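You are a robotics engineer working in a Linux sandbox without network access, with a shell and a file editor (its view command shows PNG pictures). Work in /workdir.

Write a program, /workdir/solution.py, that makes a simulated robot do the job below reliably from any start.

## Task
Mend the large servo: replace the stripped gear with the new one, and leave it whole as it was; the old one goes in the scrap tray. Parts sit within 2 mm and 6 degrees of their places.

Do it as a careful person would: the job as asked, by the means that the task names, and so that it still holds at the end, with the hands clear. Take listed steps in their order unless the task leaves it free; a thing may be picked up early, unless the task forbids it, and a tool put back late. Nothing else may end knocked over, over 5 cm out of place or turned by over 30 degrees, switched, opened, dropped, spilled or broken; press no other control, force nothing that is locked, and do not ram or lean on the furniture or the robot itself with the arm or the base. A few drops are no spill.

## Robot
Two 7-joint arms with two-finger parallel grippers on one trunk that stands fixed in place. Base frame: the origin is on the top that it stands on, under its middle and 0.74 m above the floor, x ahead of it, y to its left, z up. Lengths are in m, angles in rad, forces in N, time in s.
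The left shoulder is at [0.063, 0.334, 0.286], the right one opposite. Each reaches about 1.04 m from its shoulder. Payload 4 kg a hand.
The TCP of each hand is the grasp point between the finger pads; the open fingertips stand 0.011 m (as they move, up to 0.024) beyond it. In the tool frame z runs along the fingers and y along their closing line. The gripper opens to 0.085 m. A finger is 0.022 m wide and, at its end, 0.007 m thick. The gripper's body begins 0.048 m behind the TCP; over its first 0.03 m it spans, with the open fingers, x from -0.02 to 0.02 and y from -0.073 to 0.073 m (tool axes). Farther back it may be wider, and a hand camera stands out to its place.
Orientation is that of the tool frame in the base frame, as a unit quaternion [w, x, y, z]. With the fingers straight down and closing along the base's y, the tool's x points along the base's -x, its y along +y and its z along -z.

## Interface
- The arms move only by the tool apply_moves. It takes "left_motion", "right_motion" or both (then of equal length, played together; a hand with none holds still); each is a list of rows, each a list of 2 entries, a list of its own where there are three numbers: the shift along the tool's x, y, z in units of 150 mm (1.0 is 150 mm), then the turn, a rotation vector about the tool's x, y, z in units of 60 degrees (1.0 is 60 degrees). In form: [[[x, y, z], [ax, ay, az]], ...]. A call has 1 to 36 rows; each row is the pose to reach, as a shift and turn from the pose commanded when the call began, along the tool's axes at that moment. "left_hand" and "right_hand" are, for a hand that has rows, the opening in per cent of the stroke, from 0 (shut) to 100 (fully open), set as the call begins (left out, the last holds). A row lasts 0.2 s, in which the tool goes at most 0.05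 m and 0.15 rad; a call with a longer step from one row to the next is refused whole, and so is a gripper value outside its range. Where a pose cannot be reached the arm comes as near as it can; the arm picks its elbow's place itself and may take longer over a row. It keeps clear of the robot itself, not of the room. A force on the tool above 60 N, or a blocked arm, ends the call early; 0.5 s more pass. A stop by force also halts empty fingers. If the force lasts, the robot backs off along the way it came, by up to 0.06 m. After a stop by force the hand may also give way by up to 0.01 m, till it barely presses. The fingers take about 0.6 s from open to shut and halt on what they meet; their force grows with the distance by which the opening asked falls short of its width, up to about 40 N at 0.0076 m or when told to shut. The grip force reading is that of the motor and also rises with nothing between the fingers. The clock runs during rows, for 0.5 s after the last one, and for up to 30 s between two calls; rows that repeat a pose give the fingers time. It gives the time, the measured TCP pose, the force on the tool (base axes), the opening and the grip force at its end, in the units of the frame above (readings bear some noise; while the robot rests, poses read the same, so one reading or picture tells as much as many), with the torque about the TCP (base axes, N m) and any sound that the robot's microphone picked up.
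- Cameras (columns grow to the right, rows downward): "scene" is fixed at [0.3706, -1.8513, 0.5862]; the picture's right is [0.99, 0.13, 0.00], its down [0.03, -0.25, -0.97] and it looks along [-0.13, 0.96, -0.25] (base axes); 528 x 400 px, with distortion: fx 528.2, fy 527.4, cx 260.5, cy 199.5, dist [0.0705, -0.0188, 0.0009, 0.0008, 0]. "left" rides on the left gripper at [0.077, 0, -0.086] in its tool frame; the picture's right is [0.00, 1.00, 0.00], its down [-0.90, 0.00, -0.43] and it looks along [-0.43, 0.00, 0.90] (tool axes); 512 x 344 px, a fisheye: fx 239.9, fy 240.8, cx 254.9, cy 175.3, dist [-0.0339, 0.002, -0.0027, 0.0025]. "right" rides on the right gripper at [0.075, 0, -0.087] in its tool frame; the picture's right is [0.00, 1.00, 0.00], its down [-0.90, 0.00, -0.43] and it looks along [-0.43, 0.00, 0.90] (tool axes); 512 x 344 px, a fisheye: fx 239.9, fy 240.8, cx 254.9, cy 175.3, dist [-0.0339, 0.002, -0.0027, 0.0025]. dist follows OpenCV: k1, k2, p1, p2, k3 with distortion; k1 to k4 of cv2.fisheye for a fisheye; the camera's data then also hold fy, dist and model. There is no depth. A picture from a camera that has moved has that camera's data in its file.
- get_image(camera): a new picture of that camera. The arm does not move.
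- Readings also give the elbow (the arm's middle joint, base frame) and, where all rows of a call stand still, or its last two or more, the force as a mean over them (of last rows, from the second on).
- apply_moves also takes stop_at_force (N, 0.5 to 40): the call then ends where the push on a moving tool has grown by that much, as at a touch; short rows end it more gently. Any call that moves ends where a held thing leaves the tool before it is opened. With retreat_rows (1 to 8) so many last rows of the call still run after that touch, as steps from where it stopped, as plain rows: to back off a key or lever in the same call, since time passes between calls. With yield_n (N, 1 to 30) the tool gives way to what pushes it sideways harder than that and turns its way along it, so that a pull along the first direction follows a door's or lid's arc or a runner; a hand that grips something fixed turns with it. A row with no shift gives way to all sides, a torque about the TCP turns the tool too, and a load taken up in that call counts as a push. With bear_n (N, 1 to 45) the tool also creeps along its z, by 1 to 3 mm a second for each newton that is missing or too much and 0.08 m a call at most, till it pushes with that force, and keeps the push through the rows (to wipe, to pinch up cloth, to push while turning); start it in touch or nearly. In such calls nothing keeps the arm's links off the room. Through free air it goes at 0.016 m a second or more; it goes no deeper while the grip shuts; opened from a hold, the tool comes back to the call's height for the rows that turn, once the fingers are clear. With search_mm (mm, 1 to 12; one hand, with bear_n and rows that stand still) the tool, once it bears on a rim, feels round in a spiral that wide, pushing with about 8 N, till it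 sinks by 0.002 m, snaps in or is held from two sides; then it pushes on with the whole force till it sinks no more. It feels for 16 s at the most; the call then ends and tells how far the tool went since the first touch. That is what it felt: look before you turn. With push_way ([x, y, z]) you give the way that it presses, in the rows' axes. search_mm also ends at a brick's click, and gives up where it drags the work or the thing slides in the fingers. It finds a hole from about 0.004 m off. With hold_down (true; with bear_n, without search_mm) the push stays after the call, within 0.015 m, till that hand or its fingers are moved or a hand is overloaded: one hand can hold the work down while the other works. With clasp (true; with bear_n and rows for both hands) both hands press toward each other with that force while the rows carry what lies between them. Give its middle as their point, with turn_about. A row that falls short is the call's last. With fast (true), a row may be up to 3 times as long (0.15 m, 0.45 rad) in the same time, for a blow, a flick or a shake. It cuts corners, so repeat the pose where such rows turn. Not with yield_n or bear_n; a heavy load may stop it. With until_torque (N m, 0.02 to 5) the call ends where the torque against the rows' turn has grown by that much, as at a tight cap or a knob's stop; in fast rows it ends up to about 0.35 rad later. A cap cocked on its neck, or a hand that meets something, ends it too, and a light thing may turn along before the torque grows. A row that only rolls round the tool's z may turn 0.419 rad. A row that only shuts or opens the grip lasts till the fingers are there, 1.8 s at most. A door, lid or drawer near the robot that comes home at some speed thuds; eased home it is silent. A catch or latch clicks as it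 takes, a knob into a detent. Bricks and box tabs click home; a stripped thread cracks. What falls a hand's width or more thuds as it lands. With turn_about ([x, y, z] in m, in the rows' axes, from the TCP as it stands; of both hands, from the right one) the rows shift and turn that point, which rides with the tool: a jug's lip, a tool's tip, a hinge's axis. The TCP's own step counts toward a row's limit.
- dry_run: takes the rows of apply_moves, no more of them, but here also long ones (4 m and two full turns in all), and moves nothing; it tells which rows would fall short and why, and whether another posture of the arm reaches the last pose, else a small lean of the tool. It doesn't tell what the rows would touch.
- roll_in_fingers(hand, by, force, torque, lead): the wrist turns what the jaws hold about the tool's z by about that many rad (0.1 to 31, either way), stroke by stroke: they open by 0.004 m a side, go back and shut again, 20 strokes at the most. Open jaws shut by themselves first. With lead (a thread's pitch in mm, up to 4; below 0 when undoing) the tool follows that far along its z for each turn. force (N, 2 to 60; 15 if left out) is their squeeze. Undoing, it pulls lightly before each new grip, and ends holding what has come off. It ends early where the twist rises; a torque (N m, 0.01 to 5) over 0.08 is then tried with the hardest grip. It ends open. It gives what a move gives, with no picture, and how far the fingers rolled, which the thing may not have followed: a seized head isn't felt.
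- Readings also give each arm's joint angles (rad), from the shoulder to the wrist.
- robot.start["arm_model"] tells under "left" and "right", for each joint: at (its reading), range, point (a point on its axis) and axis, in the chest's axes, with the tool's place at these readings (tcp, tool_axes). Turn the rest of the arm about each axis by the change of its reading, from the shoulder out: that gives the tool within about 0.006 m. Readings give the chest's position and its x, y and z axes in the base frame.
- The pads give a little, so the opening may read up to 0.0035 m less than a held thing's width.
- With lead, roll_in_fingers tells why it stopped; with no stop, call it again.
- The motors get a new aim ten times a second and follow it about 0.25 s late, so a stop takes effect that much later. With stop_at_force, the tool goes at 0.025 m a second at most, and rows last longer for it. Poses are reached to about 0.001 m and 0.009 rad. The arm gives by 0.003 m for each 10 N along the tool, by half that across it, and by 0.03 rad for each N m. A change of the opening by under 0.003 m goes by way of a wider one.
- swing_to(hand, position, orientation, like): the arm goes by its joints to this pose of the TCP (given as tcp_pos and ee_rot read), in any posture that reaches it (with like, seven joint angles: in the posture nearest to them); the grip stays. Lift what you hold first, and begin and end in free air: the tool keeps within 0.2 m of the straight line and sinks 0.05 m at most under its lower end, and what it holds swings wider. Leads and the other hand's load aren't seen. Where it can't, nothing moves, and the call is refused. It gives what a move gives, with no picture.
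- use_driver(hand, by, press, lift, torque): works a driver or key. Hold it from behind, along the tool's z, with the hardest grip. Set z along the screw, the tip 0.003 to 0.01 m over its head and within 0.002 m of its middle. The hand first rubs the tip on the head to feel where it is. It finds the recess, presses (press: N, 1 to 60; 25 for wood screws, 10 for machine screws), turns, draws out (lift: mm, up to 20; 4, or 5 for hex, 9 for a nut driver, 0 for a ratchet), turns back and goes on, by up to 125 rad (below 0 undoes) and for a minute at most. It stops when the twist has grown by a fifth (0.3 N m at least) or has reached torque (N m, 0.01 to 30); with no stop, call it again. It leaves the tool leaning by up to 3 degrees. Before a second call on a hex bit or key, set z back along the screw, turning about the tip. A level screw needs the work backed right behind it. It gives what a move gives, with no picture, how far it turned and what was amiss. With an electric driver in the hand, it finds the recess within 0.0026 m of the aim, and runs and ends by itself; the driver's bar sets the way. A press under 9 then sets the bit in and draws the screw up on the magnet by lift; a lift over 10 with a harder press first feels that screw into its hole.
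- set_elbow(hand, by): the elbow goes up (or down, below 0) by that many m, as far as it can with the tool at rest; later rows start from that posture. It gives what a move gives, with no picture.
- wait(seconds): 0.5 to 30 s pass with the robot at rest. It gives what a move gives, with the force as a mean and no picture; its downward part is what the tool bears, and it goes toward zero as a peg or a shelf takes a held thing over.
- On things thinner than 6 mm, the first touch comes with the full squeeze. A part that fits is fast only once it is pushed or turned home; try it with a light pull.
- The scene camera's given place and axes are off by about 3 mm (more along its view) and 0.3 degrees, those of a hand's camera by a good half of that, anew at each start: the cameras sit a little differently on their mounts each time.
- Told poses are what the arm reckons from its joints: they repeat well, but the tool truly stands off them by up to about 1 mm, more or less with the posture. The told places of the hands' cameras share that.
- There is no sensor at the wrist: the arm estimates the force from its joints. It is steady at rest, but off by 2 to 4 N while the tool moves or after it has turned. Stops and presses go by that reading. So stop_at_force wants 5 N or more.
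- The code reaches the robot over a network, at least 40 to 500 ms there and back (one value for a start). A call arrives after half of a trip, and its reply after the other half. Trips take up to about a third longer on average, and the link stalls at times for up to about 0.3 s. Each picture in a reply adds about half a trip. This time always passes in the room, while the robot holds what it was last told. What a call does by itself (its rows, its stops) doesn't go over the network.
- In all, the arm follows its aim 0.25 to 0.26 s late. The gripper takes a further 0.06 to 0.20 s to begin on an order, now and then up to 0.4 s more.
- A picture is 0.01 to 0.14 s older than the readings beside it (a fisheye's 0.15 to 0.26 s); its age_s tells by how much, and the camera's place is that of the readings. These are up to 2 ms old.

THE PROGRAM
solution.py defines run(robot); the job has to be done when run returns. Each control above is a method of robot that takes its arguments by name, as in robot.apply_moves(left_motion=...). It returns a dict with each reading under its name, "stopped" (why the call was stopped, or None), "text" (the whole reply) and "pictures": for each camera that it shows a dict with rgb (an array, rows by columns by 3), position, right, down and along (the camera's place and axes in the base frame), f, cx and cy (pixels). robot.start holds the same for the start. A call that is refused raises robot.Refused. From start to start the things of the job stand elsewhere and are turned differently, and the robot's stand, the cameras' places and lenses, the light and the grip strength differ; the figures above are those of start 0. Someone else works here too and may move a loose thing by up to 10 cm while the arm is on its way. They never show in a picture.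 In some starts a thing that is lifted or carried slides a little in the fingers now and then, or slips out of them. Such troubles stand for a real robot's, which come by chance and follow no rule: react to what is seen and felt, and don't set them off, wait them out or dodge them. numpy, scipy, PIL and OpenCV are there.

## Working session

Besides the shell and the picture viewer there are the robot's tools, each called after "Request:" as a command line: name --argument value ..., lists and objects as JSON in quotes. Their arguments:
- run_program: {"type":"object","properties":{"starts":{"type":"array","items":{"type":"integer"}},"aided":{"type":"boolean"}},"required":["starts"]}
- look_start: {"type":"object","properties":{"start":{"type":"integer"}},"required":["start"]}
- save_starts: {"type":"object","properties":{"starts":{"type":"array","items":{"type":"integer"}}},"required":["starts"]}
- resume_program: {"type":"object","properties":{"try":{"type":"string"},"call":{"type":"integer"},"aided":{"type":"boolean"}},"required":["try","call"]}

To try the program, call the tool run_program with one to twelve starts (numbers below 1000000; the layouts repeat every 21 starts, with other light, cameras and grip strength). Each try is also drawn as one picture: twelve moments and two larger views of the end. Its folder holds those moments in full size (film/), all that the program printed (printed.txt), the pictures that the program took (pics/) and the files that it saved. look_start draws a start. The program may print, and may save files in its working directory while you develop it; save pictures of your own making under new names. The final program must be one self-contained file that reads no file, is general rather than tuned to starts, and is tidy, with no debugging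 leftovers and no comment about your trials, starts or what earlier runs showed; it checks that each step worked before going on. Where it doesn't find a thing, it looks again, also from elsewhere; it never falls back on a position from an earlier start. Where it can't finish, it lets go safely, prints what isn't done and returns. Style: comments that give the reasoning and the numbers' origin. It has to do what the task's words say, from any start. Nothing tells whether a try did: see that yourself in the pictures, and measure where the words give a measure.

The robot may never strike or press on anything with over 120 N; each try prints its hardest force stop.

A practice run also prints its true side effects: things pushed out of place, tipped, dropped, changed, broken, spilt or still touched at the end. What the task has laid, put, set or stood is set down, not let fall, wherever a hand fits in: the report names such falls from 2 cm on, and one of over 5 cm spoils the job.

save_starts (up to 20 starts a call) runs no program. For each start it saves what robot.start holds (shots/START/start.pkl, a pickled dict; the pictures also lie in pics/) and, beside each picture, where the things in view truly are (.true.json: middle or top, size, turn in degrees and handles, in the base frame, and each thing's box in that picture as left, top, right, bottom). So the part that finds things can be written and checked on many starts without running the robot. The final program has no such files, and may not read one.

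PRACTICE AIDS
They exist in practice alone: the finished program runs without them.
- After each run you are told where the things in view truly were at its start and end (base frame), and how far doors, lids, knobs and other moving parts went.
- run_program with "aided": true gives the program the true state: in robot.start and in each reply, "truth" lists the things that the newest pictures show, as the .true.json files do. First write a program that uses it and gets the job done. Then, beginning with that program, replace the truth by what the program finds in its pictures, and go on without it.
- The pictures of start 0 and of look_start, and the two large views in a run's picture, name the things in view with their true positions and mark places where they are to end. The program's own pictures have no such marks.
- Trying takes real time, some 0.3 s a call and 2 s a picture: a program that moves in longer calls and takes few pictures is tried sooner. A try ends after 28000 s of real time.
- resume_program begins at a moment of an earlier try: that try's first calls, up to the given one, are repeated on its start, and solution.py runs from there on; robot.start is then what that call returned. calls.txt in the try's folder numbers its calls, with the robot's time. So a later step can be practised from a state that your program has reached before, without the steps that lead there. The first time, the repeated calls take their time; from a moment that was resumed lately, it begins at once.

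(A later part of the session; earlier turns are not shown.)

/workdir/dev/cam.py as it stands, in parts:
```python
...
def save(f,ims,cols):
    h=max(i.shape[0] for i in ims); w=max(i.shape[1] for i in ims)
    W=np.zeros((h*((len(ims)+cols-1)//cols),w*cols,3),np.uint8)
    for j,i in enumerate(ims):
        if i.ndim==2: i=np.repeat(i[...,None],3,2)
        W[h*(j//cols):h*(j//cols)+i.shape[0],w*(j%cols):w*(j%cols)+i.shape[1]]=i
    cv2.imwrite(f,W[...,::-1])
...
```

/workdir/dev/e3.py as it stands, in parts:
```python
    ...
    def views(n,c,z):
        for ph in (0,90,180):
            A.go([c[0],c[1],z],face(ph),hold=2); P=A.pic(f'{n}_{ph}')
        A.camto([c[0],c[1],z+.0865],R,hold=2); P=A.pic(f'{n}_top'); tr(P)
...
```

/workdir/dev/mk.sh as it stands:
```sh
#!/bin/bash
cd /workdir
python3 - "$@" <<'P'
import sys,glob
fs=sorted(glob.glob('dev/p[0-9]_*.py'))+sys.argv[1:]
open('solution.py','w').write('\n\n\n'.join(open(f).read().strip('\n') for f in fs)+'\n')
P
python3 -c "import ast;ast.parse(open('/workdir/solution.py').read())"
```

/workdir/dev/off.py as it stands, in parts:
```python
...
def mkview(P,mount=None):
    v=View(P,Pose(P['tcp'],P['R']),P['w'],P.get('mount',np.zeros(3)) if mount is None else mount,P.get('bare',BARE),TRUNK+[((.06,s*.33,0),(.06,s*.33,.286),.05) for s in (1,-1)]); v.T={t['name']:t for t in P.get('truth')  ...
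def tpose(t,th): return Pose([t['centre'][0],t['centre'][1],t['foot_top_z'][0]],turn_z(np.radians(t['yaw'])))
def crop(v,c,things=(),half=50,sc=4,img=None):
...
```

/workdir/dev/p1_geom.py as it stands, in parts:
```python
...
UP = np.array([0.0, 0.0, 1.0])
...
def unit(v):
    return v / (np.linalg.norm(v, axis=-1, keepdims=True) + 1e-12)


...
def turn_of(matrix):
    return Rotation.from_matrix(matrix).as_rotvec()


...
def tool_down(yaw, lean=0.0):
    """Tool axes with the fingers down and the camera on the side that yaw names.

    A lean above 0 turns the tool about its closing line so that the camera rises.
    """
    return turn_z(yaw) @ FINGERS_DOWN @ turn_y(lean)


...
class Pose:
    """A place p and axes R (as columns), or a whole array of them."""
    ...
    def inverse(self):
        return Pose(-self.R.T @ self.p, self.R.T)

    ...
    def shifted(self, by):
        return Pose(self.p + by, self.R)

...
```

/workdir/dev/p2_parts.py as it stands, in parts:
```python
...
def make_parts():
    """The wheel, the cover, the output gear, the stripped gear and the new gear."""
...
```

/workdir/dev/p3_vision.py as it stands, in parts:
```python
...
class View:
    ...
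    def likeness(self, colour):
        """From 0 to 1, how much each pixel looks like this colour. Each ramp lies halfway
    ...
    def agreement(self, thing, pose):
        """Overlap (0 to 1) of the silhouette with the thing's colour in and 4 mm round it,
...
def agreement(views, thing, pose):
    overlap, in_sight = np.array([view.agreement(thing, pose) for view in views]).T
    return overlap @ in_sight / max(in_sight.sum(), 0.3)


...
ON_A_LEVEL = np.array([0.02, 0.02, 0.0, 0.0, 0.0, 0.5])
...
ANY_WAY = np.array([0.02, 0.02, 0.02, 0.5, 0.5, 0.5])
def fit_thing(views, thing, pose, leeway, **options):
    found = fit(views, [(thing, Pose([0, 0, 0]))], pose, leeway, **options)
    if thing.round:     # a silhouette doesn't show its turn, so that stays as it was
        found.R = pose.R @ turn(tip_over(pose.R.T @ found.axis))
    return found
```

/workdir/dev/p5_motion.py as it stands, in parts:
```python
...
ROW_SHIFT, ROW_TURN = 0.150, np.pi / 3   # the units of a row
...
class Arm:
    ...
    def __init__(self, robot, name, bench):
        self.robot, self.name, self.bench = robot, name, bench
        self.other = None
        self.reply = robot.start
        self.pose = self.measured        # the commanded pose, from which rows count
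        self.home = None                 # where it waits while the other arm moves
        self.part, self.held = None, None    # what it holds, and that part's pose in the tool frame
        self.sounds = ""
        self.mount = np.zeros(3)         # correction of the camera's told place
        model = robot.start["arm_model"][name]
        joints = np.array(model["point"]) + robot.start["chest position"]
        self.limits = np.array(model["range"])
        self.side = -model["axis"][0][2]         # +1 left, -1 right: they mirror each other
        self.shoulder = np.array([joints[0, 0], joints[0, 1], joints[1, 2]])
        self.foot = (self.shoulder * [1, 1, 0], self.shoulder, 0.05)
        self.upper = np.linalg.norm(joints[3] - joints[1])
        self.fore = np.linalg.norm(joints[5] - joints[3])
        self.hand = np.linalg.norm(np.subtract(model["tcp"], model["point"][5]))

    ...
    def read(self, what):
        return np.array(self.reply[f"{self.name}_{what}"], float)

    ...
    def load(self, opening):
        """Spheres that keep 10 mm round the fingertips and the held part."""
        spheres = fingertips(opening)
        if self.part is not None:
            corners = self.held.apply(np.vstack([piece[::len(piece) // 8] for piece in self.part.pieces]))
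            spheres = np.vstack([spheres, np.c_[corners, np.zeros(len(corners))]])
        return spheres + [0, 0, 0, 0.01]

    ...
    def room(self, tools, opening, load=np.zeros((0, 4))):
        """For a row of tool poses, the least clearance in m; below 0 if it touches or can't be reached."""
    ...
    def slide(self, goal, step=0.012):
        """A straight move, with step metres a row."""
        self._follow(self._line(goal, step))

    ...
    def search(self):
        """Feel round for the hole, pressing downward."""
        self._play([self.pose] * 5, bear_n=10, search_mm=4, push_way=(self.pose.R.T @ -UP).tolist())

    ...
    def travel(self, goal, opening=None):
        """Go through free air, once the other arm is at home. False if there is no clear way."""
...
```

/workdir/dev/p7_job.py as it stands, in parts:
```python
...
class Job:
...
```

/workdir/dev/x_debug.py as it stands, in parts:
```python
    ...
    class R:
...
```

Request:
run_program --starts '[106,107,109,111]' --aided true

```text
start 106: the program ran to its end; ended at 343 s after 169 calls; force stops 0; side effects: none; picture: runs/011_start106/film.png
truly, at the start (base frame, m): new gear middle [0.161, 0.321, 0.008], turned 45.0 degrees; gear cover middle [0.177, 0.03, 0.062], turned -90.0 degrees; drive wheel middle [0.177, 0.014, 0.086], turned -90.0 degrees; scrap top [0.275, -0.013, 0.004], turned 92.0 degrees; leaflet middle [0.504, 0.001, 0.133], turned -94.0 degrees; scrap tray middle [0.275, -0.013, 0.012], turned 92.0 degrees; trackball ball middle [0.238, -0.247, 0.025], turned 179.0 degrees; small dish middle [0.238, -0.247, 0.011], turned -84.0 degrees; puzzle piece middle [0.217, 0.518, 0.009], turned 179.0 degrees; puzzle piece middle [0.217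, 0.615, 0.009], turned -88.0 degrees; small dish middle [0.227, 0.42, 0.011], turned -90.0 degrees; position card middle [0.466, -0.435, 0.124], turned -90.0 degrees
truly, at the end (base frame, m): new gear middle [0.177, 0.033, 0.06], turned 91.0 degrees; gear cover middle [0.177, 0.03, 0.062], turned -90.0 degrees; drive wheel middle [0.177, 0.014, 0.086], turned -94.0 degrees; stripped gear middle [0.275, -0.013, 0.012], turned -120.0 degrees; scrap top [0.275, -0.013, 0.004], turned 92.0 degrees; position card middle [0.466, -0.435, 0.124], turned -90.0 degrees; puzzle piece middle [0.077, 0.615, 0.009], turned -93.0 degrees; puzzle piece middle [0.217, 0.615, 0.009], turned -88.0 degrees; trackball ball middle [0.238, -0.247, 0.025], turned 179.0 degrees; small dish middle [0.238, -0.247, 0.011], turned -84.0 degrees; puzzle piece middle [0.217, 0.518, 0.009], turned 179.0 degrees; puzzle piece middle [0.077, 0.518, 0.009], turned -1.0 degrees; puzzle piece middle [0.077, 0.421, 0.009], turned -177.0 degrees; small dish middle [0.227, 0.42, 0.011], turned -90.0 degrees; leaflet middle [0.504, 0.001, 0.133], turned -94.0 degrees
Trying again: the gear cover slipped out of the fingers.
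Done.

start 107: the program ran to its end; ended at 300 s after 158 calls; force stops 0; side effects: none; picture: runs/011_start107/film.png
truly, at the start (base frame, m): new gear middle [0.266, 0.554, 0.008], turned -84.0 degrees; gear cover middle [0.173, 0.52, 0.062], turned 90.0 degrees; drive wheel middle [0.173, 0.536, 0.086], turned 90.0 degrees; scrap top [0.093, 0.598, 0.004], turned 62.0 degrees; trackball ball middle [0.099, 0.749, 0.025], turned 16.0 degrees; scrap tray middle [0.093, 0.598, 0.012], turned 62.0 degrees; small dish middle [0.099, 0.749, 0.011], turned 113.0 degrees; puzzle piece middle [0.273, 0.032, 0.009], turned 179.0 degrees; puzzle piece middle [0.273, 0.129, 0.009], turned 3.0 degrees; puzzle piece middle [0.273, -0.065, 0.009], turned 87.0 degrees; puzzle piece middle [0.133, 0.032, 0.009], turned -1.0 degrees; leaflet middle [-0.119, 0.442, 0.133], turned 84.0 degrees; puzzle piece middle [0.133, -0.065, 0.009], turned 92.0 degrees; small dish middle [0.123, 0.13, 0.011], turned 90.0 degrees
truly, at the end (base frame, m): gear cover middle [0.173, 0.52, 0.062], turned 90.0 degrees; drive wheel middle [0.173, 0.535, 0.086], turned 90.0 degrees; stripped gear middle [0.095, 0.598, 0.012], turned 120.0 degrees; scrap top [0.093, 0.598, 0.004], turned 62.0 degrees; trackball ball middle [0.099, 0.749, 0.025], turned 16.0 degrees; scrap tray middle [0.093, 0.598, 0.012], turned 62.0 degrees; small dish middle [0.099, 0.749, 0.011], turned 113.0 degrees; puzzle piece middle [0.273, -0.065, 0.009], turned 87.0 degrees; leaflet middle [-0.119, 0.442, 0.133], turned 84.0 degrees
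Trying again: the new gear is no longer where it was.
Done.

start 109: the program ran to its end; ended at 394 s after 166 calls; force stops 0; side effects: none; picture: runs/011_start109/film.png
truly, at the start (base frame, m): new gear middle [0.258, -0.01, 0.008], turned 113.0 degrees; gear cover middle [0.177, 0.03, 0.062], turned -90.0 degrees; drive wheel middle [0.177, 0.014, 0.086], turned -90.0 degrees; scrap top [0.198, -0.187, 0.004], turned -79.0 degrees; leaflet middle [0.499, 0.025, 0.133], turned -90.0 degrees; trackball ball middle [0.327, -0.087, 0.025], turned 179.0 degrees; position card middle [0.466, -0.435, 0.124], turned -90.0 degrees; small dish middle [0.327, -0.087, 0.011], turned -84.0 degrees; scrap tray middle [0.198, -0.187, 0.012], turned -79.0 degrees
truly, at the end (base frame, m): new gear middle [0.177, 0.033, 0.06], turned 113.0 degrees; gear cover middle [0.177, 0.03, 0.062], turned -90.0 degrees; drive wheel middle [0.177, 0.014, 0.086], turned -90.0 degrees; stripped gear middle [0.196, -0.187, 0.012], turned -121.0 degrees; scrap top [0.198, -0.187, 0.004], turned -79.0 degrees; position card middle [0.466, -0.435, 0.124], turned -90.0 degrees; puzzle piece middle [0.077, 0.615, 0.009], turned -93.0 degrees; puzzle piece middle [0.217, 0.615, 0.009], turned -88.0 degrees; puzzle piece middle [0.217, 0.518, 0.009], turned 179.0 degrees; puzzle piece middle [0.077, 0.518, 0.009], turned -1.0 degrees; scrap tray middle [0.198, -0.187, 0.012], turned -79.0 degrees; trackball ball middle [0.327, -0.087, 0.025], turned 179.0 degrees; small dish middle [0.327, -0.087, 0.011], turned -84.0 degrees; puzzle piece middle [0.077, 0.421, 0.009], turned -177.0 degrees; small dish middle [0.227, 0.42, 0.011], turned -90.0 degrees; leaflet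 middle [0.499, 0.025, 0.133], turned -90.0 degrees
Trying again: the output gear is no longer where it was.
Done.

start 111: the program ran to its end; ended at 44 s after 16 calls; force stops 0; side effects: none; picture: runs/011_start111/film.png
truly, at the start (base frame, m): new gear middle [0.095, -0.154, 0.008], turned 88.0 degrees; gear cover middle [0.123, -0.23, 0.062], turned 90.0 degrees; drive wheel middle [0.123, -0.214, 0.086], turned 90.0 degrees; scrap top [0.135, -0.009, 0.004], turned 65.0 degrees; puzzle piece middle [0.223, -0.621, 0.009], turned 3.0 degrees; gear holder middle [0.248, -0.42, 0.011], turned 130.0 degrees; puzzle piece middle [0.223, -0.718, 0.009], turned 179.0 degrees
truly, at the end (base frame, m): new gear middle [0.095, -0.154, 0.008], turned 88.0 degrees; gear cover middle [0.123, -0.23, 0.062], turned 90.0 degrees; drive wheel middle [0.123, -0.214, 0.086], turned 90.0 degrees; trackball ball middle [0.002, -0.121, 0.025], turned -36.0 degrees; small dish middle [0.002, -0.121, 0.011], turned 60.0 degrees; scrap tray middle [0.135, -0.009, 0.012], turned 65.0 degrees; gear holder middle [0.248, -0.42, 0.011], turned 130.0 degrees; puzzle piece middle [0.223, -0.718, 0.009], turned 179.0 degrees; puzzle piece middle [0.083, -0.718, 0.009], turned -1.0 degrees; puzzle piece middle [0.223, -0.621, 0.009], turned 3.0 degrees; small dish middle [0.073, -0.62, 0.011], turned 90.0 degrees; leaflet middle [-0.197, -0.261, 0.133], turned 82.0 degrees; puzzle piece middle [0.223, -0.815, 0.009], turned 87.0 degrees; puzzle piece middle [0.083, -0.815, 0.009], turned 92.0 degrees
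Not done: the arm fell short of a pose.
```

```bash
cd /workdir && mkdir -p keep && dev/mk.sh && cp solution.py keep/v1.py; cat > dev/lg.sh <<'E'
#!/bin/bash
# lg.sh file pattern : compact log
grep -E "$2" $1 | sed -E 's/stopped in row [0-9]+ \([a-z]+ hand\): /STOP:/; s/the force on the tool ch.*/touch/; s/ +/ /g; s/\[ /[/g; s/<persist|<mend//g; s/the (left|right) tool went since the first touch/went/' | cut -c1-${3:-190}
E
chmod +x dev/lg.sh; dev/lg.sh runs/011_start111/log.txt . 400; dev/lg.sh runs/011_start106/log.txt "best_fit|TROUBLE|calibrated|confirm|holding|STEP|set_elbow|insert"
```

```text
[1 6s] r travel<survey<prepare 28 [360.4 -329.7 319.8] yaw -0.2 tilt 179.8 err [0.2 0.3 -0.2] F [0.1 -2.1 -1.5] w 85.0 elb 6
[2 13s] l travel<survey<prepare 29 [360. 330.3 319.5] yaw 0.0 tilt 179.8 err [-0.2 0.3 -0.5] F [-3.9 -1.1 0.3] w 85.0 elb 9
[3 13s] look 0 right
[4 13s] look 1 left
[5 17s] r travel<survey<prepare 11 [200. -87.1 319.3] yaw 60.3 tilt 179.8 err [-0.2 0.4 -0.7] F [-0.5 -2.9 -2.3] w 85.0 elb 7
[6 17s] look 2 right
[7 25s] r travel<go_home<travel 36 [150.5 -668.1 319.7] yaw -75.0 tilt 179.7 err [-0.3 -0. -0.3] F [-1.1 -1.9 -2.2] w 85.0 elb 38
[8 26s] r travel<go_home<travel 2 [150.7 -667.8 319.7] yaw -74.9 tilt 179.8 err [-0.1 0.3 -0.3] F [-0.2 -2. -1.6] w 85.0 elb 37
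[9 29s] l travel<survey<prepare 11 [199.8 87.6 319.6] yaw -60.1 tilt 179.7 err [-0.4 0.1 -0.4] F [-2.7 -0.4 -0.5] w 85.0 elb 4
[10 29s] look 3 left
[11 34s] l travel<look_at<look_round 12 [202.6 -204.1 258.3] yaw -30.0 tilt 165.5 err [-0.3 0. -0.5] F [-5. -0.2 -1.7] w 85.0 elb 8
[12 34s] look 4 left
[13 40s] l travel<look_at<look_round 26 [89.5 -179.4 195.4] yaw -149.8 tilt 179.8 err [-0.5 -0. 0.4] F [-1.4 -0.7 -0.5] w 85.0 elb 65
[14 42s] set_elbow [1.379, 0.583, -0.218, 1.44, 0.133, 1.133, 0.997] [0.0895, -0.1795, 0.1953] []
[15 42s] look 5 left
[15 42s] servo [122. -232.6 0. ] yaw 90.2 tilt 0.0 TRUE [0.123, -0.23, 0.062] z [0.049, 0.075] yaw 90.0 tilt 0
[16 44s] TROUBLE the arm fell short of a pose | []
[16 44s] END cpu 4
[11 30s] set_elbow [1.215, 0.401, -0.295, 1.943, 0.154, 0.822, -0.023] [0.1095, 0.05, 0.1506] []
[14 36s] set_elbow [1.119, 0.246, -0.438, 2.058, 0.452, 0.778, 1.812] [0.1522, 0.0343, 0.1911] []
[17 39s] set_elbow [1.119, 0.384, -0.175, 1.955, 0.089, 0.808, 2.321] [0.1779, 0.0324, 0.1502] []
[20 47s] set_elbow [1.703, 0.412, 0.609, 1.976, -0.316, 0.846, -0.918] [0.1777, 0.0321, 0.15] []
[21 47s] calibrated right [-3.6 0.8 2.1] [178.1 31.2 0. ] yaw -90.0 tilt 0.0 TRUE [0.177, 0.03, 0.062] z [0.049, 0.075] yaw -90.0 tilt 0
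[23 50s] set_elbow [1.377, 0.422, 0.564, 1.969, -0.302, 0.834, -1.169] [0.2798, -0.0143, 0.1453] []
[26 55s] best_fit scrap tray [276.2 -11.7 0. ] yaw 92.1 tilt 0.0 match 0.93 TRUE [0.275, -0.013, 0.012] z [0.0, 0.024] yaw 92.0 tilt 0
[32 72s] set_elbow [1.216, 0.923, -0.265, 1.129, 0.234, 1.117, 2.182] [0.1994, 0.2648, 0.0948] []
[33 72s] best_fit new gear [161.6 322.6 1.9] yaw -61.0 tilt 2.9 match 0.85 TRUE [0.161, 0.321, 0.008] z [0.0, 0.016] yaw 45.0 tilt 0
[33 72s] STEP lay_ready drive wheel cpu 5
[45 95s] STEP lay_ready gear cover cpu 5
[57 119s] STEP lay_ready output gear cpu 6
[68 139s] STEP scrap stripped gear cpu 6
[76 150s] look 17 right holding [275.7 -11.3 53.8] yaw -119.9 tilt 0.0 TRUE [0.275, -0.012, 0.062] z [0.054, 0.07] yaw -120.0 tilt 0
[76 150s] confirm scrap tray True [275.8 -11.7 0. ] yaw 92.3 tilt 0.0 match 0.95 TRUE [0.275, -0.013, 0.012] z [0.0, 0.024] yaw 92.0 tilt 0
[80 158s] STEP mount new gear cpu 6
[82 161s] confirm new gear True [162.1 321.7 0. ] yaw -61.0 tilt 0.0 match 0.67 TRUE [0.161, 0.321, 0.008] z [0.0, 0.016] yaw 45.0 tilt 0
[88 172s] look 19 right holding [177.5 34.8 102. ] yaw -15.2 tilt 0.2 TRUE [0.177, 0.034, 0.11] z [0.102, 0.118] yaw 91.0 tilt 0
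[88 172s] insert new gear [178.3 35.6 85.3] yaw 75.3 tilt 170.2
[89 174s] r slide<insert<mount 5 [177.7 36.1 104.8] yaw 75.1 tilt 170.0 err [-0.6 0.5 -0.5] F [0.7 0.8 0.3] w 10.5 elb 36
[90 175s] r slide<insert<mount 1 [179.2 35.2 104.9] yaw 75.1 tilt 170.0 err [0.2 0.1 -0.4] F [0.9 0.8 0.7] w 10.5 elb 37
[91 178s] r feel<down<insert 13 [178.2 35.6 84.8] yaw 75.1 tilt 170.0 err [-0.8 0.5 -0. ] F [-0.5 -1.1 2.3] w 10.5 elb 40 STOP:touch
[93 181s] STEP mount output gear cpu 7
[95 183s] confirm output gear True [119.9 -78.9 0. ] yaw -90.0 tilt 0.0 match 0.94 TRUE [0.119, -0.08, 0.017] z [0.0, 0.034] yaw -90.0 tilt 0
[101 192s] look 21 right holding [178.1 15.5 101.8] yaw -90.0 tilt 0.2 TRUE [0.178, 0.015, 0.119] z [0.102, 0.136] yaw -90.0 tilt 0
[101 192s] insert output gear [178.1 15.7 94.8] yaw 89.9 tilt 179.9
[102 194s] r slide<insert<mount 6 [177. 15.9 111. ] yaw 89.8 tilt 179.9 err [-1.1 0.2 0.2] F [0.3 -2.3 1.1] w 8.6 elb 20
[103 195s] r slide<insert<mount 1 [178.1 16.2 110.8] yaw 89.8 tilt 179.9 err [-1.2 0.7 0. ] F [1.3 -2.4 0. ] w 8.6 elb 19
[104 197s] r feel<down<insert 11 [178.9 16.2 105.3] yaw 89.8 tilt 179.9 err [-0.4 0.7 -0. ] F [0.2 0.4 -0.2] w 8.6 elb 24 STOP:touch
[105 206s] r search<insert<mount 5 [176.3 14.7 94.4] yaw 89.5 tilt 178.5 err [0. 0. 0.] F [-0.9 1.7 0.8] w 8.6 elb 21 went: [-0.0014, -0.0014, -0.0002] STOP:it sank and bears again, or is he
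[107 209s] STEP mount gear cover cpu 8
[109 211s] confirm gear cover True [259.7 219.4 -0. ] yaw -90.0 tilt 0.0 match 0.97 TRUE [0.259, 0.218, 0.013] z [0.0, 0.026] yaw -90.0 tilt 0
[114 220s] TROUBLE the gear cover slipped out of the fingers | ['STOP:the held thing left the tool; the commanded pose is now the measured one']
[120 234s] set_elbow [1.335, 0.848, 0.229, 1.269, -0.202, 1.042, -1.604] [0.2605, 0.221, 0.0946] []
[121 234s] best_fit gear cover [235. 165.2 19. ] yaw -29.4 tilt 90.0 match 0.94 TRUE [0.241, 0.176, 0.018] z [0.0, 0.036] yaw -29.0 tilt 90
[123 238s] confirm gear cover True [235.4 166.1 19. ] yaw -29.1 tilt 90.0 match 0.97 TRUE [0.241, 0.176, 0.018] z [0.0, 0.036] yaw -29.0 tilt 90
[129 254s] set_elbow [0.583, 1.009, -0.188, 2.053, 0.894, -0.942, 0.037] [0.3407, 0.2005, 0.0679] []
[135 270s] set_elbow [1.049, 0.946, -0.11, 1.103, 0.101, 1.1, 2.004] [0.341, 0.2214, 0.0809] []
[136 270s] confirm gear cover True [343.7 220.8 0. ] yaw 1.4 tilt 0.0 match 0.97 TRUE [0.342, 0.22, 0.013] z [0.0, 0.026] yaw 1.0 tilt 0
[142 281s] look 28 right holding [178.6 31.8 98.1] yaw -89.9 tilt 0.2 TRUE [0.178, 0.033, 0.112] z [0.099, 0.125] yaw -90.0 tilt 0
[142 281s] insert gear cover [178.1 31.1 79.9] yaw 89.9 tilt 179.9
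[143 283s] r slide<insert<mount 5 [178.3 31.7 99.9] yaw 90.1 tilt 179.8 err [0.2 0.6 -1. ] F [1.4 -4.9 1.5] w 35.9 elb 33
[144 284s] r slide<insert<mount 1 [178.4 31.8 100.1] yaw 90.1 tilt 179.8 err [0.5 1.3 -0.8] F [1.4 -5. 1.2] w 35.9 elb 33
[145 285s] r feel<down<insert 13 [178.2 31.6 95.9] yaw 90.1 tilt 179.8 err [0.3 1.1 -0. ] F [-0.5 0.6 -0.6] w 35.9 elb 33 STOP:touch
[146 296s] r search<insert<mount 5 [177.5 27.5 87.8] yaw 89.8 tilt 179.6 err [0. 0. 0.] F [0.1 2.6 1. ] w 35.9 elb 30 went: [-0.001, -0.0045, -0.0079] STOP:it sank and bears again, or is hel
[147 297s] r slide<insert<mount 2 [177.8 31.1 88.6] yaw 89.8 tilt 179.6 err [-0.1 0.6 -0.2] F [0.6 2.5 0. ] w 35.9 elb 30
[148 299s] r feel<down<insert 7 [178.1 30.5 87.9] yaw 89.8 tilt 179.6 err [0.2 -0. -0. ] F [-0.1 0. 0.9] w 35.9 elb 29 STOP:touch
[149 307s] r search<insert<mount 5 [176.1 26.3 81.9] yaw 90.0 tilt 178.9 err [0. 0. 0.] F [-0.6 -0.4 -0.7] w 35.9 elb 27 went: [-0.002, -0.0042, -0.0058] STOP:it sank and bears again, or is 
[150 308s] r slide<insert<mount 3 [178.2 30.3 82.9] yaw 89.9 tilt 179.7 err [0.3 -0.2 0. ] F [-1.5 -2. -0.4] w 35.9 elb 27
[151 310s] r feel<down<insert 4 [178.5 30.6 82.1] yaw 89.9 tilt 179.7 err [0.6 0.1 -0. ] F [0.3 0.2 1.5] w 35.9 elb 27 STOP:touch
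[152 314s] r search<insert<mount 5 [177.2 28.7 79.2] yaw 90.1 tilt 179.6 err [0. 0. 0.] F [2.9 0.4 -0.5] w 35.9 elb 26 went: [-0.0011, -0.0022, -0.0025] heard: snap STOP:it sank and bears ag
[154 317s] STEP mount drive wheel cpu 12
[156 319s] confirm drive wheel True [259.2 120.9 0. ] yaw -119.6 tilt 0.0 match 0.95 TRUE [0.258, 0.12, 0.008] z [0.0, 0.015] yaw -123.0 tilt 0
[162 329s] look 30 right holding [177.8 14.8 128.4] yaw -90.2 tilt 0.3 TRUE [0.178, 0.014, 0.136] z [0.129, 0.144] yaw -94.0 tilt 0
[162 329s] insert drive wheel [178.2 15. 107.1] yaw 120.3 tilt 179.7
[163 331s] r slide<insert<mount 7 [178.2 15.1 118.7] yaw 120.0 tilt 179.6 err [0. 0.1 -0.4] F [-0.5 1.7 0.6] w 27.3 elb 7
[164 332s] r slide<insert<mount 1 [178.2 15.3 119.2] yaw 120.0 tilt 179.6 err [0.1 0.3 0.1] F [-0.4 1.6 0.8] w 27.3 elb 7
[165 335s] r feel<down<insert 8 [177.6 14.9 106.9] yaw 120.0 tilt 179.6 err [-0.5 -0.1 -0. ] F [0.2 0.9 -0.4] w 27.3 elb 7 heard: snap STOP:touch
```

View /workdir/runs/011_start106/film.png

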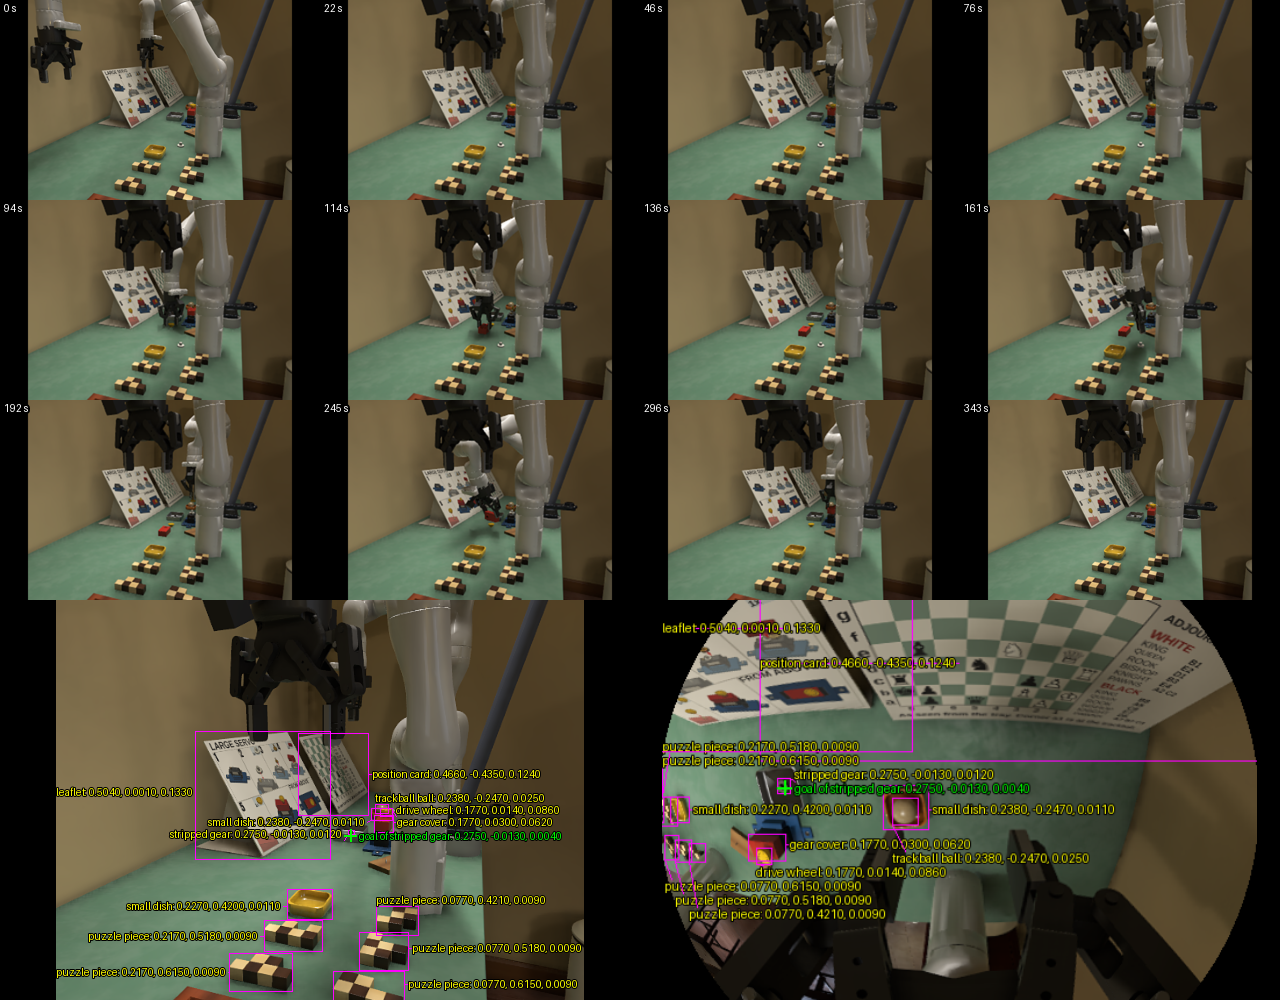

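```bash
cd /workdir && dev/lg.sh runs/011_start107/log.txt "best_fit|TROUBLE|calibrated|confirm|holding| insert|search<ins" 170;  dev/lg.sh runs/011_start109/log.txt "best_fit|TROUBLE|calibrated|confirm|holding| insert|search<ins" 170; cat > dev/x_t.py <<'E'
def _test(robot):
    J=Job(robot); L,R=J.arms; J.bench.indoors[:]=True; J.bench.carved[:]=0
    print('\n'.join(t[:330] for t in robot.start['text'].split('\n') if not t.startswith(('left_','right_','chest'))))
    for yaw,lean,p in [(-90,0,(.123,-.23,.082)),(-90,.17,(.123,-.226,.082)),(-90,.35,(.123,-.222,.082)),(-90,.35,(.123,-.222,.132)),(-90,.52,(.123,-.218,.082)),(0,0,(.123,-.214,.1)),(60,0,(.123,-.23,.15)),(60,0,(.123,-.23,.082))]:
        g=Pose(p,tool_down(np.radians(yaw),lean)); s=L.pose.inverse()*g
        o=robot.dry_run(left_motion=[[(s.p/.15).tolist(),(turn_of(s.R)/ROW_TURN).tolist()]])
        print(yaw,lean,p,L.room(g[None],.056)*1000,o['text'][:260],list(o) if lean==.52 else '')
E
sed -i 's/def _test(robot):\n//' dev/x_t.py; python3 - <<'E'
import pickle
m=pickle.load(open('/workdir/shots/6/start.pkl','rb'))['arm_model']
s=open('/workdir/dev/x_t.py').read().replace("    J=Job","    robot.start.setdefault('arm_model',%r)\n    J=Job"%m,1); open('/workdir/dev/x_t.py','w').write(s)
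E
dev/mk.sh dev/x_debug.py dev/x_t.py
```

```text
[23 56s] calibrated left [0.5 -0.6 -2.7] [172.9 519. 0. ] yaw 89.6 tilt 0.0 TRUE [0.173, 0.52, 0.062] z [0.049, 0.075] yaw 90.0 tilt 0
[28 65s] best_fit scrap tray [93.8 596.6 0. ] yaw 61.4 tilt 0.0 match 0.94 TRUE [0.093, 0.598, 0.012] z [0.0, 0.024] yaw 62.0 tilt 0
[35 81s] best_fit new gear [265.6 553.5 0.7] yaw -58.9 tilt 11.4 match 0.90 TRUE [0.266, 0.554, 0.008] z [0.0, 0.016] yaw -84.0 tilt 0
[78 160s] look 19 left holding [93.8 596.6 54.2] yaw 119.5 tilt 0.3 TRUE [0.094, 0.598, 0.062] z [0.054, 0.07] yaw 120.0 tilt 1
[78 160s] confirm scrap tray True [94.8 596.4 0. ] yaw 61.4 tilt 0.0 match 0.95 TRUE [0.093, 0.598, 0.012] z [0.0, 0.024] yaw 62.0 tilt 0
[84 171s] confirm new gear False [266. 553.1 0. ] yaw -58.9 tilt 0.0 match 0.00 TRUE [0.345, 0.564, 0.008] z [0.0, 0.016] yaw -84.0 tilt 0
[84 171s] TROUBLE the new gear is no longer where it was | []
[91 186s] best_fit new gear [345. 563.5 1. ] yaw -117.8 tilt 14.1 match 0.87 TRUE [0.345, 0.564, 0.008] z [0.0, 0.016] yaw -84.0 tilt 0
[93 193s] confirm new gear True [344.2 563.6 1. ] yaw -117.8 tilt 14.1 match 0.87 TRUE [0.345, 0.564, 0.008] z [0.0, 0.016] yaw -84.0 tilt 0
[104 212s] confirm new gear True [260.7 540.6 -0. ] yaw -87.6 tilt 0.0 match 0.83 TRUE [0.26, 0.542, 0.008] z [0.0, 0.016] yaw -59.0 tilt 0
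[110 222s] look 26 left holding [173.6 516. 102.4] yaw -150.3 tilt 0.1 TRUE [0.174, 0.518, 0.11] z [0.102, 0.118] yaw -122.0 tilt 0
[110 222s] insert new gear [172.9 516.1 85.6] yaw 89.6 tilt 170.1
[114 231s] l search<insert<mount 5 [172.2 514.5 85.3] yaw 89.6 tilt 170.1 err [0. 0. 0.] F [-1.5 -0.9 2.9] w 9.9 elb 15 went: [-0.0011, -0.002, -0.0162] STOP:it sank and 
[118 236s] confirm output gear True [280.5 619.8 0. ] yaw 89.7 tilt 0.0 match 0.88 TRUE [0.281, 0.62, 0.017] z [0.0, 0.034] yaw 90.0 tilt 0
[124 246s] look 28 left holding [173. 534.3 102.2] yaw 89.8 tilt 0.3 TRUE [0.173, 0.535, 0.119] z [0.102, 0.136] yaw 90.0 tilt 0
[124 246s] insert output gear [173.2 535.4 94. ] yaw 75.0 tilt 179.9
[131 256s] confirm gear cover True [301.1 460.5 0. ] yaw 59.7 tilt 0.0 match 0.96 TRUE [0.302, 0.461, 0.013] z [0.0, 0.026] yaw 60.0 tilt 0
[137 267s] look 30 left holding [172.8 518.4 98.8] yaw 89.5 tilt 0.3 TRUE [0.173, 0.519, 0.112] z [0.099, 0.125] yaw 90.0 tilt 0
[137 267s] insert gear cover [173. 520.5 81.4] yaw 89.7 tilt 170.2
[141 274s] l search<insert<mount 5 [172.5 520.9 81.4] yaw 89.4 tilt 169.9 err [0. 0. 0.] F [0.5 0.8 1.5] w 36.1 elb 25 went: [-0.0003, -0.0001, -0.0009] heard: snap STOP:
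[145 279s] confirm drive wheel True [220.7 639.7 0. ] yaw 89.6 tilt 0.0 match 0.95 TRUE [0.221, 0.641, 0.008] z [0.0, 0.015] yaw 90.0 tilt 0
[151 289s] look 32 left holding [172.8 534.5 127.7] yaw 89.6 tilt 0.0 TRUE [0.173, 0.536, 0.135] z [0.128, 0.143] yaw 90.0 tilt 1
[151 289s] insert drive wheel [173. 535.2 107.1] yaw 89.9 tilt 179.7
[24 68s] calibrated right [0.4 2.7 -0.9] [176. 30.4 -0. ] yaw -90.0 tilt 0.0 TRUE [0.177, 0.03, 0.062] z [0.049, 0.075] yaw -90.0 tilt 0
[28 81s] best_fit scrap tray [196.5 -187. 0. ] yaw 100.9 tilt 0.0 match 0.97 TRUE [0.198, -0.187, 0.012] z [0.0, 0.024] yaw -79.0 tilt 0
[36 97s] best_fit new gear [257.1 -9.2 2. ] yaw -0.0 tilt 12.1 match 0.91 TRUE [0.258, -0.01, 0.008] z [0.0, 0.016] yaw 113.0 tilt 0
[79 195s] look 17 right holding [195.8 -187.7 56.6] yaw -120.1 tilt 11.5 TRUE [0.196, -0.187, 0.064] z [0.054, 0.074] yaw -120.0 tilt 12
[79 195s] confirm scrap tray True [197.2 -186.7 0. ] yaw 100.4 tilt 0.0 match 0.96 TRUE [0.198, -0.187, 0.012] z [0.0, 0.024] yaw -79.0 tilt 0
[85 208s] confirm new gear True [257. -9.3 2. ] yaw 0.4 tilt 12.1 match 0.90 TRUE [0.258, -0.01, 0.008] z [0.0, 0.016] yaw 113.0 tilt 0
[96 232s] confirm new gear True [119.7 -80.2 0. ] yaw -89.4 tilt 0.0 match 0.88 TRUE [0.121, -0.081, 0.008] z [0.0, 0.016] yaw 24.0 tilt 0
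[102 246s] look 20 right holding [176. 33.3 102.3] yaw -0.1 tilt 0.1 TRUE [0.177, 0.034, 0.11] z [0.102, 0.118] yaw 114.0 tilt 0
[102 246s] insert new gear [175.9 33. 84.5] yaw 75.2 tilt 179.8
[106 257s] r search<insert<mount 5 [176.1 31. 84.7] yaw 75.0 tilt 179.9 err [0. 0. 0.] F [-0.6 -1.4 -0.3] w 9.9 elb 10 went: [0.0, -0.0025, -0.016] STOP:it sank and bears
[110 263s] confirm output gear False [180. 180.3 -0. ] yaw -90.0 tilt 0.0 match 0.00 TRUE [0.254, 0.226, 0.017] z [0.0, 0.034] yaw -85.0 tilt 0
[110 263s] TROUBLE the output gear is no longer where it was | []
[119 285s] best_fit output gear [252.7 225.5 1.3] yaw 60.3 tilt 1.5 match 0.90 TRUE [0.254, 0.226, 0.017] z [0.0, 0.034] yaw -85.0 tilt 0
[121 288s] confirm output gear True [252.4 226.4 0. ] yaw 60.3 tilt 0.0 match 0.91 TRUE [0.254, 0.226, 0.017] z [0.0, 0.034] yaw -85.0 tilt 0
[128 307s] look 26 right holding [176.1 14.2 101.8] yaw -90.0 tilt 0.2 TRUE [0.176, 0.014, 0.119] z [0.102, 0.136] yaw 125.0 tilt 1
[128 307s] insert output gear [176.2 14.5 94.8] yaw 165.0 tilt 179.7
[132 317s] r search<insert<mount 5 [177.3 14.7 94.8] yaw 165.1 tilt 179.7 err [0. 0. 0.] F [0.7 0.4 0.3] w 8.3 elb 69 went: [0.0014, 0.0001, -0.0109] STOP:it sank and bea
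[136 324s] confirm gear cover True [259.2 158.9 0. ] yaw -90.1 tilt 0.0 match 0.97 TRUE [0.26, 0.16, 0.013] z [0.0, 0.026] yaw -90.0 tilt 0
[142 337s] look 28 right holding [175.4 30.3 98.9] yaw -90.1 tilt 0.3 TRUE [0.176, 0.031, 0.112] z [0.099, 0.125] yaw -90.0 tilt 0
[142 337s] insert gear cover [176. 30.3 79.5] yaw 90.0 tilt 179.7
[146 351s] r search<insert<mount 5 [179.1 27.7 82.3] yaw 90.0 tilt 179.5 err [0. 0. 0.] F [0.7 1.3 -0.9] w 35.9 elb 20 went: [0.0027, -0.0027, -0.0054] STOP:it sank and b
[152 361s] confirm drive wheel True [279.3 58.2 0. ] yaw -119.7 tilt 0.0 match 0.94 TRUE [0.28, 0.059, 0.008] z [0.0, 0.015] yaw -120.0 tilt 0
[158 374s] look 30 right holding [176.1 14.1 128.1] yaw -89.9 tilt 0.2 TRUE [0.176, 0.015, 0.136] z [0.128, 0.143] yaw -90.0 tilt 0
[158 374s] insert drive wheel [175.9 14.7 107.4] yaw 105.2 tilt 180.0
[162 385s] r search<insert<mount 5 [177. 13.2 107.7] yaw 105.3 tilt 179.6 err [0. 0. 0.] F [0.2 1.9 1.3] w 27.6 elb 30 went: [0.0005, -0.0022, -0.0075] heard: snap STOP:i
```

Request:
resume_program --try "runs/011_start111" --call 16

```text
start 111: the program ran to its end; ended at 46 s after 8 calls; force stops 0; side effects: none; picture: runs/012_start111/film.png
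truly, at the start (base frame, m): new gear middle [0.095, -0.154, 0.008], turned 88.0 degrees; gear cover middle [0.123, -0.23, 0.062], turned 90.0 degrees; drive wheel middle [0.123, -0.214, 0.086], turned 90.0 degrees; scrap top [0.135, -0.009, 0.004], turned 65.0 degrees; puzzle piece middle [0.223, -0.621, 0.009], turned 3.0 degrees; gear holder middle [0.248, -0.42, 0.011], turned 130.0 degrees; puzzle piece middle [0.223, -0.718, 0.009], turned 179.0 degrees
truly, at the end (base frame, m): new gear middle [0.095, -0.154, 0.008], turned 88.0 degrees; gear cover middle [0.123, -0.23, 0.062], turned 90.0 degrees; drive wheel middle [0.123, -0.214, 0.086], turned 90.0 degrees; scrap top [0.135, -0.009, 0.004], turned 65.0 degrees; small dish middle [0.002, -0.121, 0.011], turned 60.0 degrees; scrap tray middle [0.135, -0.009, 0.012], turned 65.0 degrees; gear holder middle [0.248, -0.42, 0.011], turned 130.0 degrees; puzzle piece middle [0.223, -0.718, 0.009], turned 179.0 degrees; puzzle piece middle [0.083, -0.718, 0.009], turned -1.0 degrees; puzzle piece middle [0.223, -0.621, 0.009], turned 3.0 degrees; small dish middle [0.073, -0.62, 0.011], turned 90.0 degrees; leaflet middle [-0.197, -0.261, 0.133], turned 82.0 degrees; puzzle piece middle [0.223, -0.815, 0.009], turned 87.0 degrees; puzzle piece middle [0.083, -0.815, 0.009], turned 92.0 degrees
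time: 44.0
left hand out of reach, approached as far as the arm can: row 3 (row 3: the arm would meet the other arm; short by 0.022 m and 0.105 rad)
left joints allow a turn about the tool's z of: [2.793, 0.0]
-90 0 (0.123, -0.23, 0.082) [-26.2] left hand would fall short: row 1 (row 1: the arm would meet the other arm; short by 0.121 m and 0.82 rad; no clear posture reaches the last pose from here; it does with the tool turned by [-0.262, 0.0, 0.0] rad about the base axes) 
-90 0.17 (0.123, -0.226, 0.082) [-4.2] left hand would fall short: row 1 (row 1: the arm would meet the other arm; short by 0.12 m and 0.838 rad; another posture of the arm reaches the last pose) 
-90 0.35 (0.123, -0.222, 0.082) [11.4] left hand would fall short: row 1 (row 1: the arm would meet the other arm; short by 0.119 m and 0.873 rad; another posture of the arm reaches the last pose) 
-90 0.35 (0.123, -0.222, 0.132) [11.4] left hand would fall short: row 1 (row 1: the arm would meet the other arm; short by 0.072 m and 0.873 rad; another posture of the arm reaches the last pose) 
-90 0.52 (0.123, -0.218, 0.082) [-1000.] left hand would fall short: row 1 (row 1: the arm would meet the other arm; short by 0.117 m and 0.942 rad; another posture of the arm reaches the last pose) ['stopped', 'text', 'left hand would fall short', 'pictures']
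0 0 (0.123, -0.214, 0.1) [10.6] left hand would fall short: row 1 (row 1: the arm would meet the other arm; short by 0.099 m and 2.391 rad; another posture of the arm reaches the last pose) 
60 0 (0.123, -0.23, 0.15) [-3.9] every row is in reach 
60 0 (0.123, -0.23, 0.082) [-3.9] every row is in reach
```

```bash
cd /workdir && python3 - <<'E'
s=open('/workdir/dev/x_t.py').read()
s=s[:s.index("    print('\\n'.join")]+'''    import re
    print(L.pose.p,np.degrees(L.pose.yaw),np.degrees(L.pose.tilt),L.room(L.pose[None],.085),L.read('joint angles'))
    L.slide(L.pose.shifted([.05,.04,0])); L.travel(Pose([.25,-.1,.2],tool_down(-1.)))
    for name,c,u in (('base',R.foot[0],unit(np.array([.5,.85,0]))),('trunk',0*UP,np.array([1.,0,0]))):
      for z in (.03,.09,.15,.21,.3):
        row=[]
        for rel in (0,30,60,90,135,180):
            yaw=np.arctan2(-u[1],-u[0])+np.radians(rel)
            a=Pose(c+.22*u+z*UP,tool_down(yaw)); b=a.shifted(-.22*u)
            o=robot.dry_run(left_motion=[[(s.p/.15).tolist(),(turn_of(s.R)/ROW_TURN).tolist()] for s in (L.pose.inverse()*g for g in (a,b))])
            m=re.search(r'row 2: .*short by ([0-9.]+) m and ([0-9.]+)',o['text'])
            d=np.arange(.22,0,-.002); r=L.room(b.shifted(d[:,None]*u),.085)
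            row.append(f"{float(m[1])*1000:.0f}/{d[np.argmax(r<0)]*1000:.0f}"+('*' if float(m[2])>.02 else '') if m else o['text'][:60])
        print(name,z,row)
'''
open('/workdir/dev/x_t.py','w').write(s)
E
dev/mk.sh dev/x_debug.py dev/x_t.py
```

```text
(no output)
```

Request:
resume_program --try "runs/011_start111" --call 16

```text
start 111: the program ran to its end; ended at 60 s after 62 calls; force stops 0; side effects: none; picture: runs/013_start111/film.png
truly, at the start (base frame, m): new gear middle [0.095, -0.154, 0.008], turned 88.0 degrees; gear cover middle [0.123, -0.23, 0.062], turned 90.0 degrees; drive wheel middle [0.123, -0.214, 0.086], turned 90.0 degrees; scrap top [0.135, -0.009, 0.004], turned 65.0 degrees; puzzle piece middle [0.223, -0.621, 0.009], turned 3.0 degrees; gear holder middle [0.248, -0.42, 0.011], turned 130.0 degrees; puzzle piece middle [0.223, -0.718, 0.009], turned 179.0 degrees
truly, at the end (base frame, m): new gear middle [0.095, -0.154, 0.008], turned 88.0 degrees; gear cover middle [0.123, -0.23, 0.062], turned 90.0 degrees; drive wheel middle [0.123, -0.214, 0.086], turned 90.0 degrees; scrap tray middle [0.135, -0.009, 0.012], turned 65.0 degrees; trackball ball middle [0.002, -0.121, 0.025], turned -36.0 degrees; small dish middle [0.002, -0.121, 0.011], turned 60.0 degrees; puzzle piece middle [0.223, -0.718, 0.009], turned 179.0 degrees; puzzle piece middle [0.083, -0.718, 0.009], turned -1.0 degrees; puzzle piece middle [0.223, -0.621, 0.009], turned 3.0 degrees; small dish middle [0.073, -0.62, 0.011], turned 90.0 degrees; puzzle piece middle [0.223, -0.815, 0.009], turned 87.0 degrees; puzzle piece middle [0.083, -0.815, 0.009], turned 92.0 degrees; gear holder middle [0.248, -0.42, 0.011],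 turned 130.0 degrees
[ 0.1 -0.2  0.2] -136.92955517223294 179.7437132392576 [0.] [ 1.3  0.6 -0.2  1.4  0.1  1.2  0.9]
base 0.03 ['153/160', '137/144', '118/124', '131/134', '114/114', '121/122']
base 0.09 ['153/160', '144/144', '122/124', '129/134', '105/112', '111/122']
base 0.15 ['161/160', '151/148', '129/130', '129/134', '109/108', '120/122']
base 0.21 ['162/164', '139/148', '129/132', '138/134', '111/112', '122/126']
base 0.3 ['109/162', '111/148', '117/134', '125/138', '105/116', '74/122']
trunk 0.03 ['109/166', '84/122', '103/148', '111/156', '89/136', '70/124']
trunk 0.09 ['93/110', '69/90', '80/128', '91/134', '63/114', '55/70']
trunk 0.15 ['78/94', '54/66', '52/64', '71/80', '27/44', '40/54']
trunk 0.21 ['63/80', '38/50', '36/48', '56/66', '12/28', '25/40']
trunk 0.3 ['40/56', '16/28', '12/26', '34/42', 'every row is in reach', 'every row is in reach']
```

```bash
cd /workdir && dev/lg.sh runs/011_start106/log.txt "^\[11[1-4] "; dev/lg.sh /tmp/fake/0/log.txt "best_fit|look_at" | tail -8; cat > /tmp/a.py <<'E'
exec(open('/workdir/dev/off.py').read())
new=make_parts()[4]; ims=[]
for s,calls in ((107,(30,35)),(109,(29,36))):
    V=[mkview(P) for P in load(f'/workdir/runs/011_start{s}/views.pkl') if calls[0]<=P['call']<=calls[1]]
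    t=tpose(V[0].T['new gear'],new); p=fit_thing(V,new,t,ON_A_LEVEL); q=fit_thing(V,new,t,ANY_WAY)
    print([round(np.degrees(v.tool.yaw)) for v in V],agreement(V,new,p),agreement(V,new,q),np.degrees(q.tilt))
    ims+=[crop(v,t.p,[(new,p)],half=30,sc=4) for v in V]+[crop(v,t.p,[(new,p)],half=30,sc=4,img=v.likeness('white')) for v in V]
save('/tmp/a.png',ims,6)
E
python3 /tmp/a.py
```

```text
[111 214s] r feel<pick<mount 6 [259. 219.4 31. ] yaw 89.8 tilt 179.8 err [-0.7 0. -0. ] F [-1.4 -0.3 -1.3] w 56.2 elb 23
[112 216s] r set_fingers<pick<mount 3 [259.1 219.5 31.2] yaw 89.8 tilt 179.8 err [-0.6 0.1 0.2] F [-1.7 -0.3 -1.4] w 35.9 elb 23
[113 218s] r slide<pick<mount 10 [258.9 219.5 81.2] yaw 89.8 tilt 179.8 err [-0.8 0.1 0.2] F [0.2 0.1 -2. ] w 35.9 elb 26
[114 220s] TROUBLE the gear cover slipped out of the fingers | ['STOP:the held thing left the tool; the commanded pose is now the measured one']
[77 163s] best_fit new gear [64.1 236.7 0.2] yaw -120.3 tilt 0.8 match 0.92 TRUE [0.074, -0.227, 0.005] z yaw 180 tilt 22
[77 163s] r travel<look_at<look_round 13 [130. 61. 147.4] yaw 90.0 tilt 165.7 err [-0. 0. 0.] F [0. 0. 0.] w 85.0 elb 0
[77 163s] r travel<look_at<look_round 23 [69.4 75. 150. ] yaw -120.0 tilt 180.0 err [-0. 0. 0.] F [0. 0. 0.] w 85.0 elb 0
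[77 163s] r travel<look_at<calibrate 30 [131.6 31.4 150. ] yaw 30.0 tilt 180.0 err [-0. 0. 0.] F [0. 0. 0.] w 85.0 elb 0
[77 163s] r travel<look_at<look_round 13 [115. -125. 145.] yaw -30.0 tilt 180.0 err [0. 0. 0.] F [0. 0. 0.] w 85.0 elb 0
[77 163s] r travel<look_at<look_round 18 [115. -125. 145.] yaw 90.0 tilt 180.0 err [0. 0. 0.] F [0. 0. 0.] w 85.0 elb 0
[77 163s] best_fit scrap tray [109.9 -124. 0. ] yaw 114.9 tilt 0.0 match 0.98 TRUE [0.262, -0.112, 0.0] z yaw 114 tilt 0
[77 163s] r travel<look_at<look_round 17 [205. 70. 95.] yaw 0.0 tilt 180.0 err [-0. 0. -0.] F [0. 0. 0.] w 85.0 elb 0
[90, -30, 180] 0.8846448079226127 0.8882886943149251 10.119567971598155
[-30, 60, 150] 0.7420857044823783 0.7562245675547684 11.170454904477765
```

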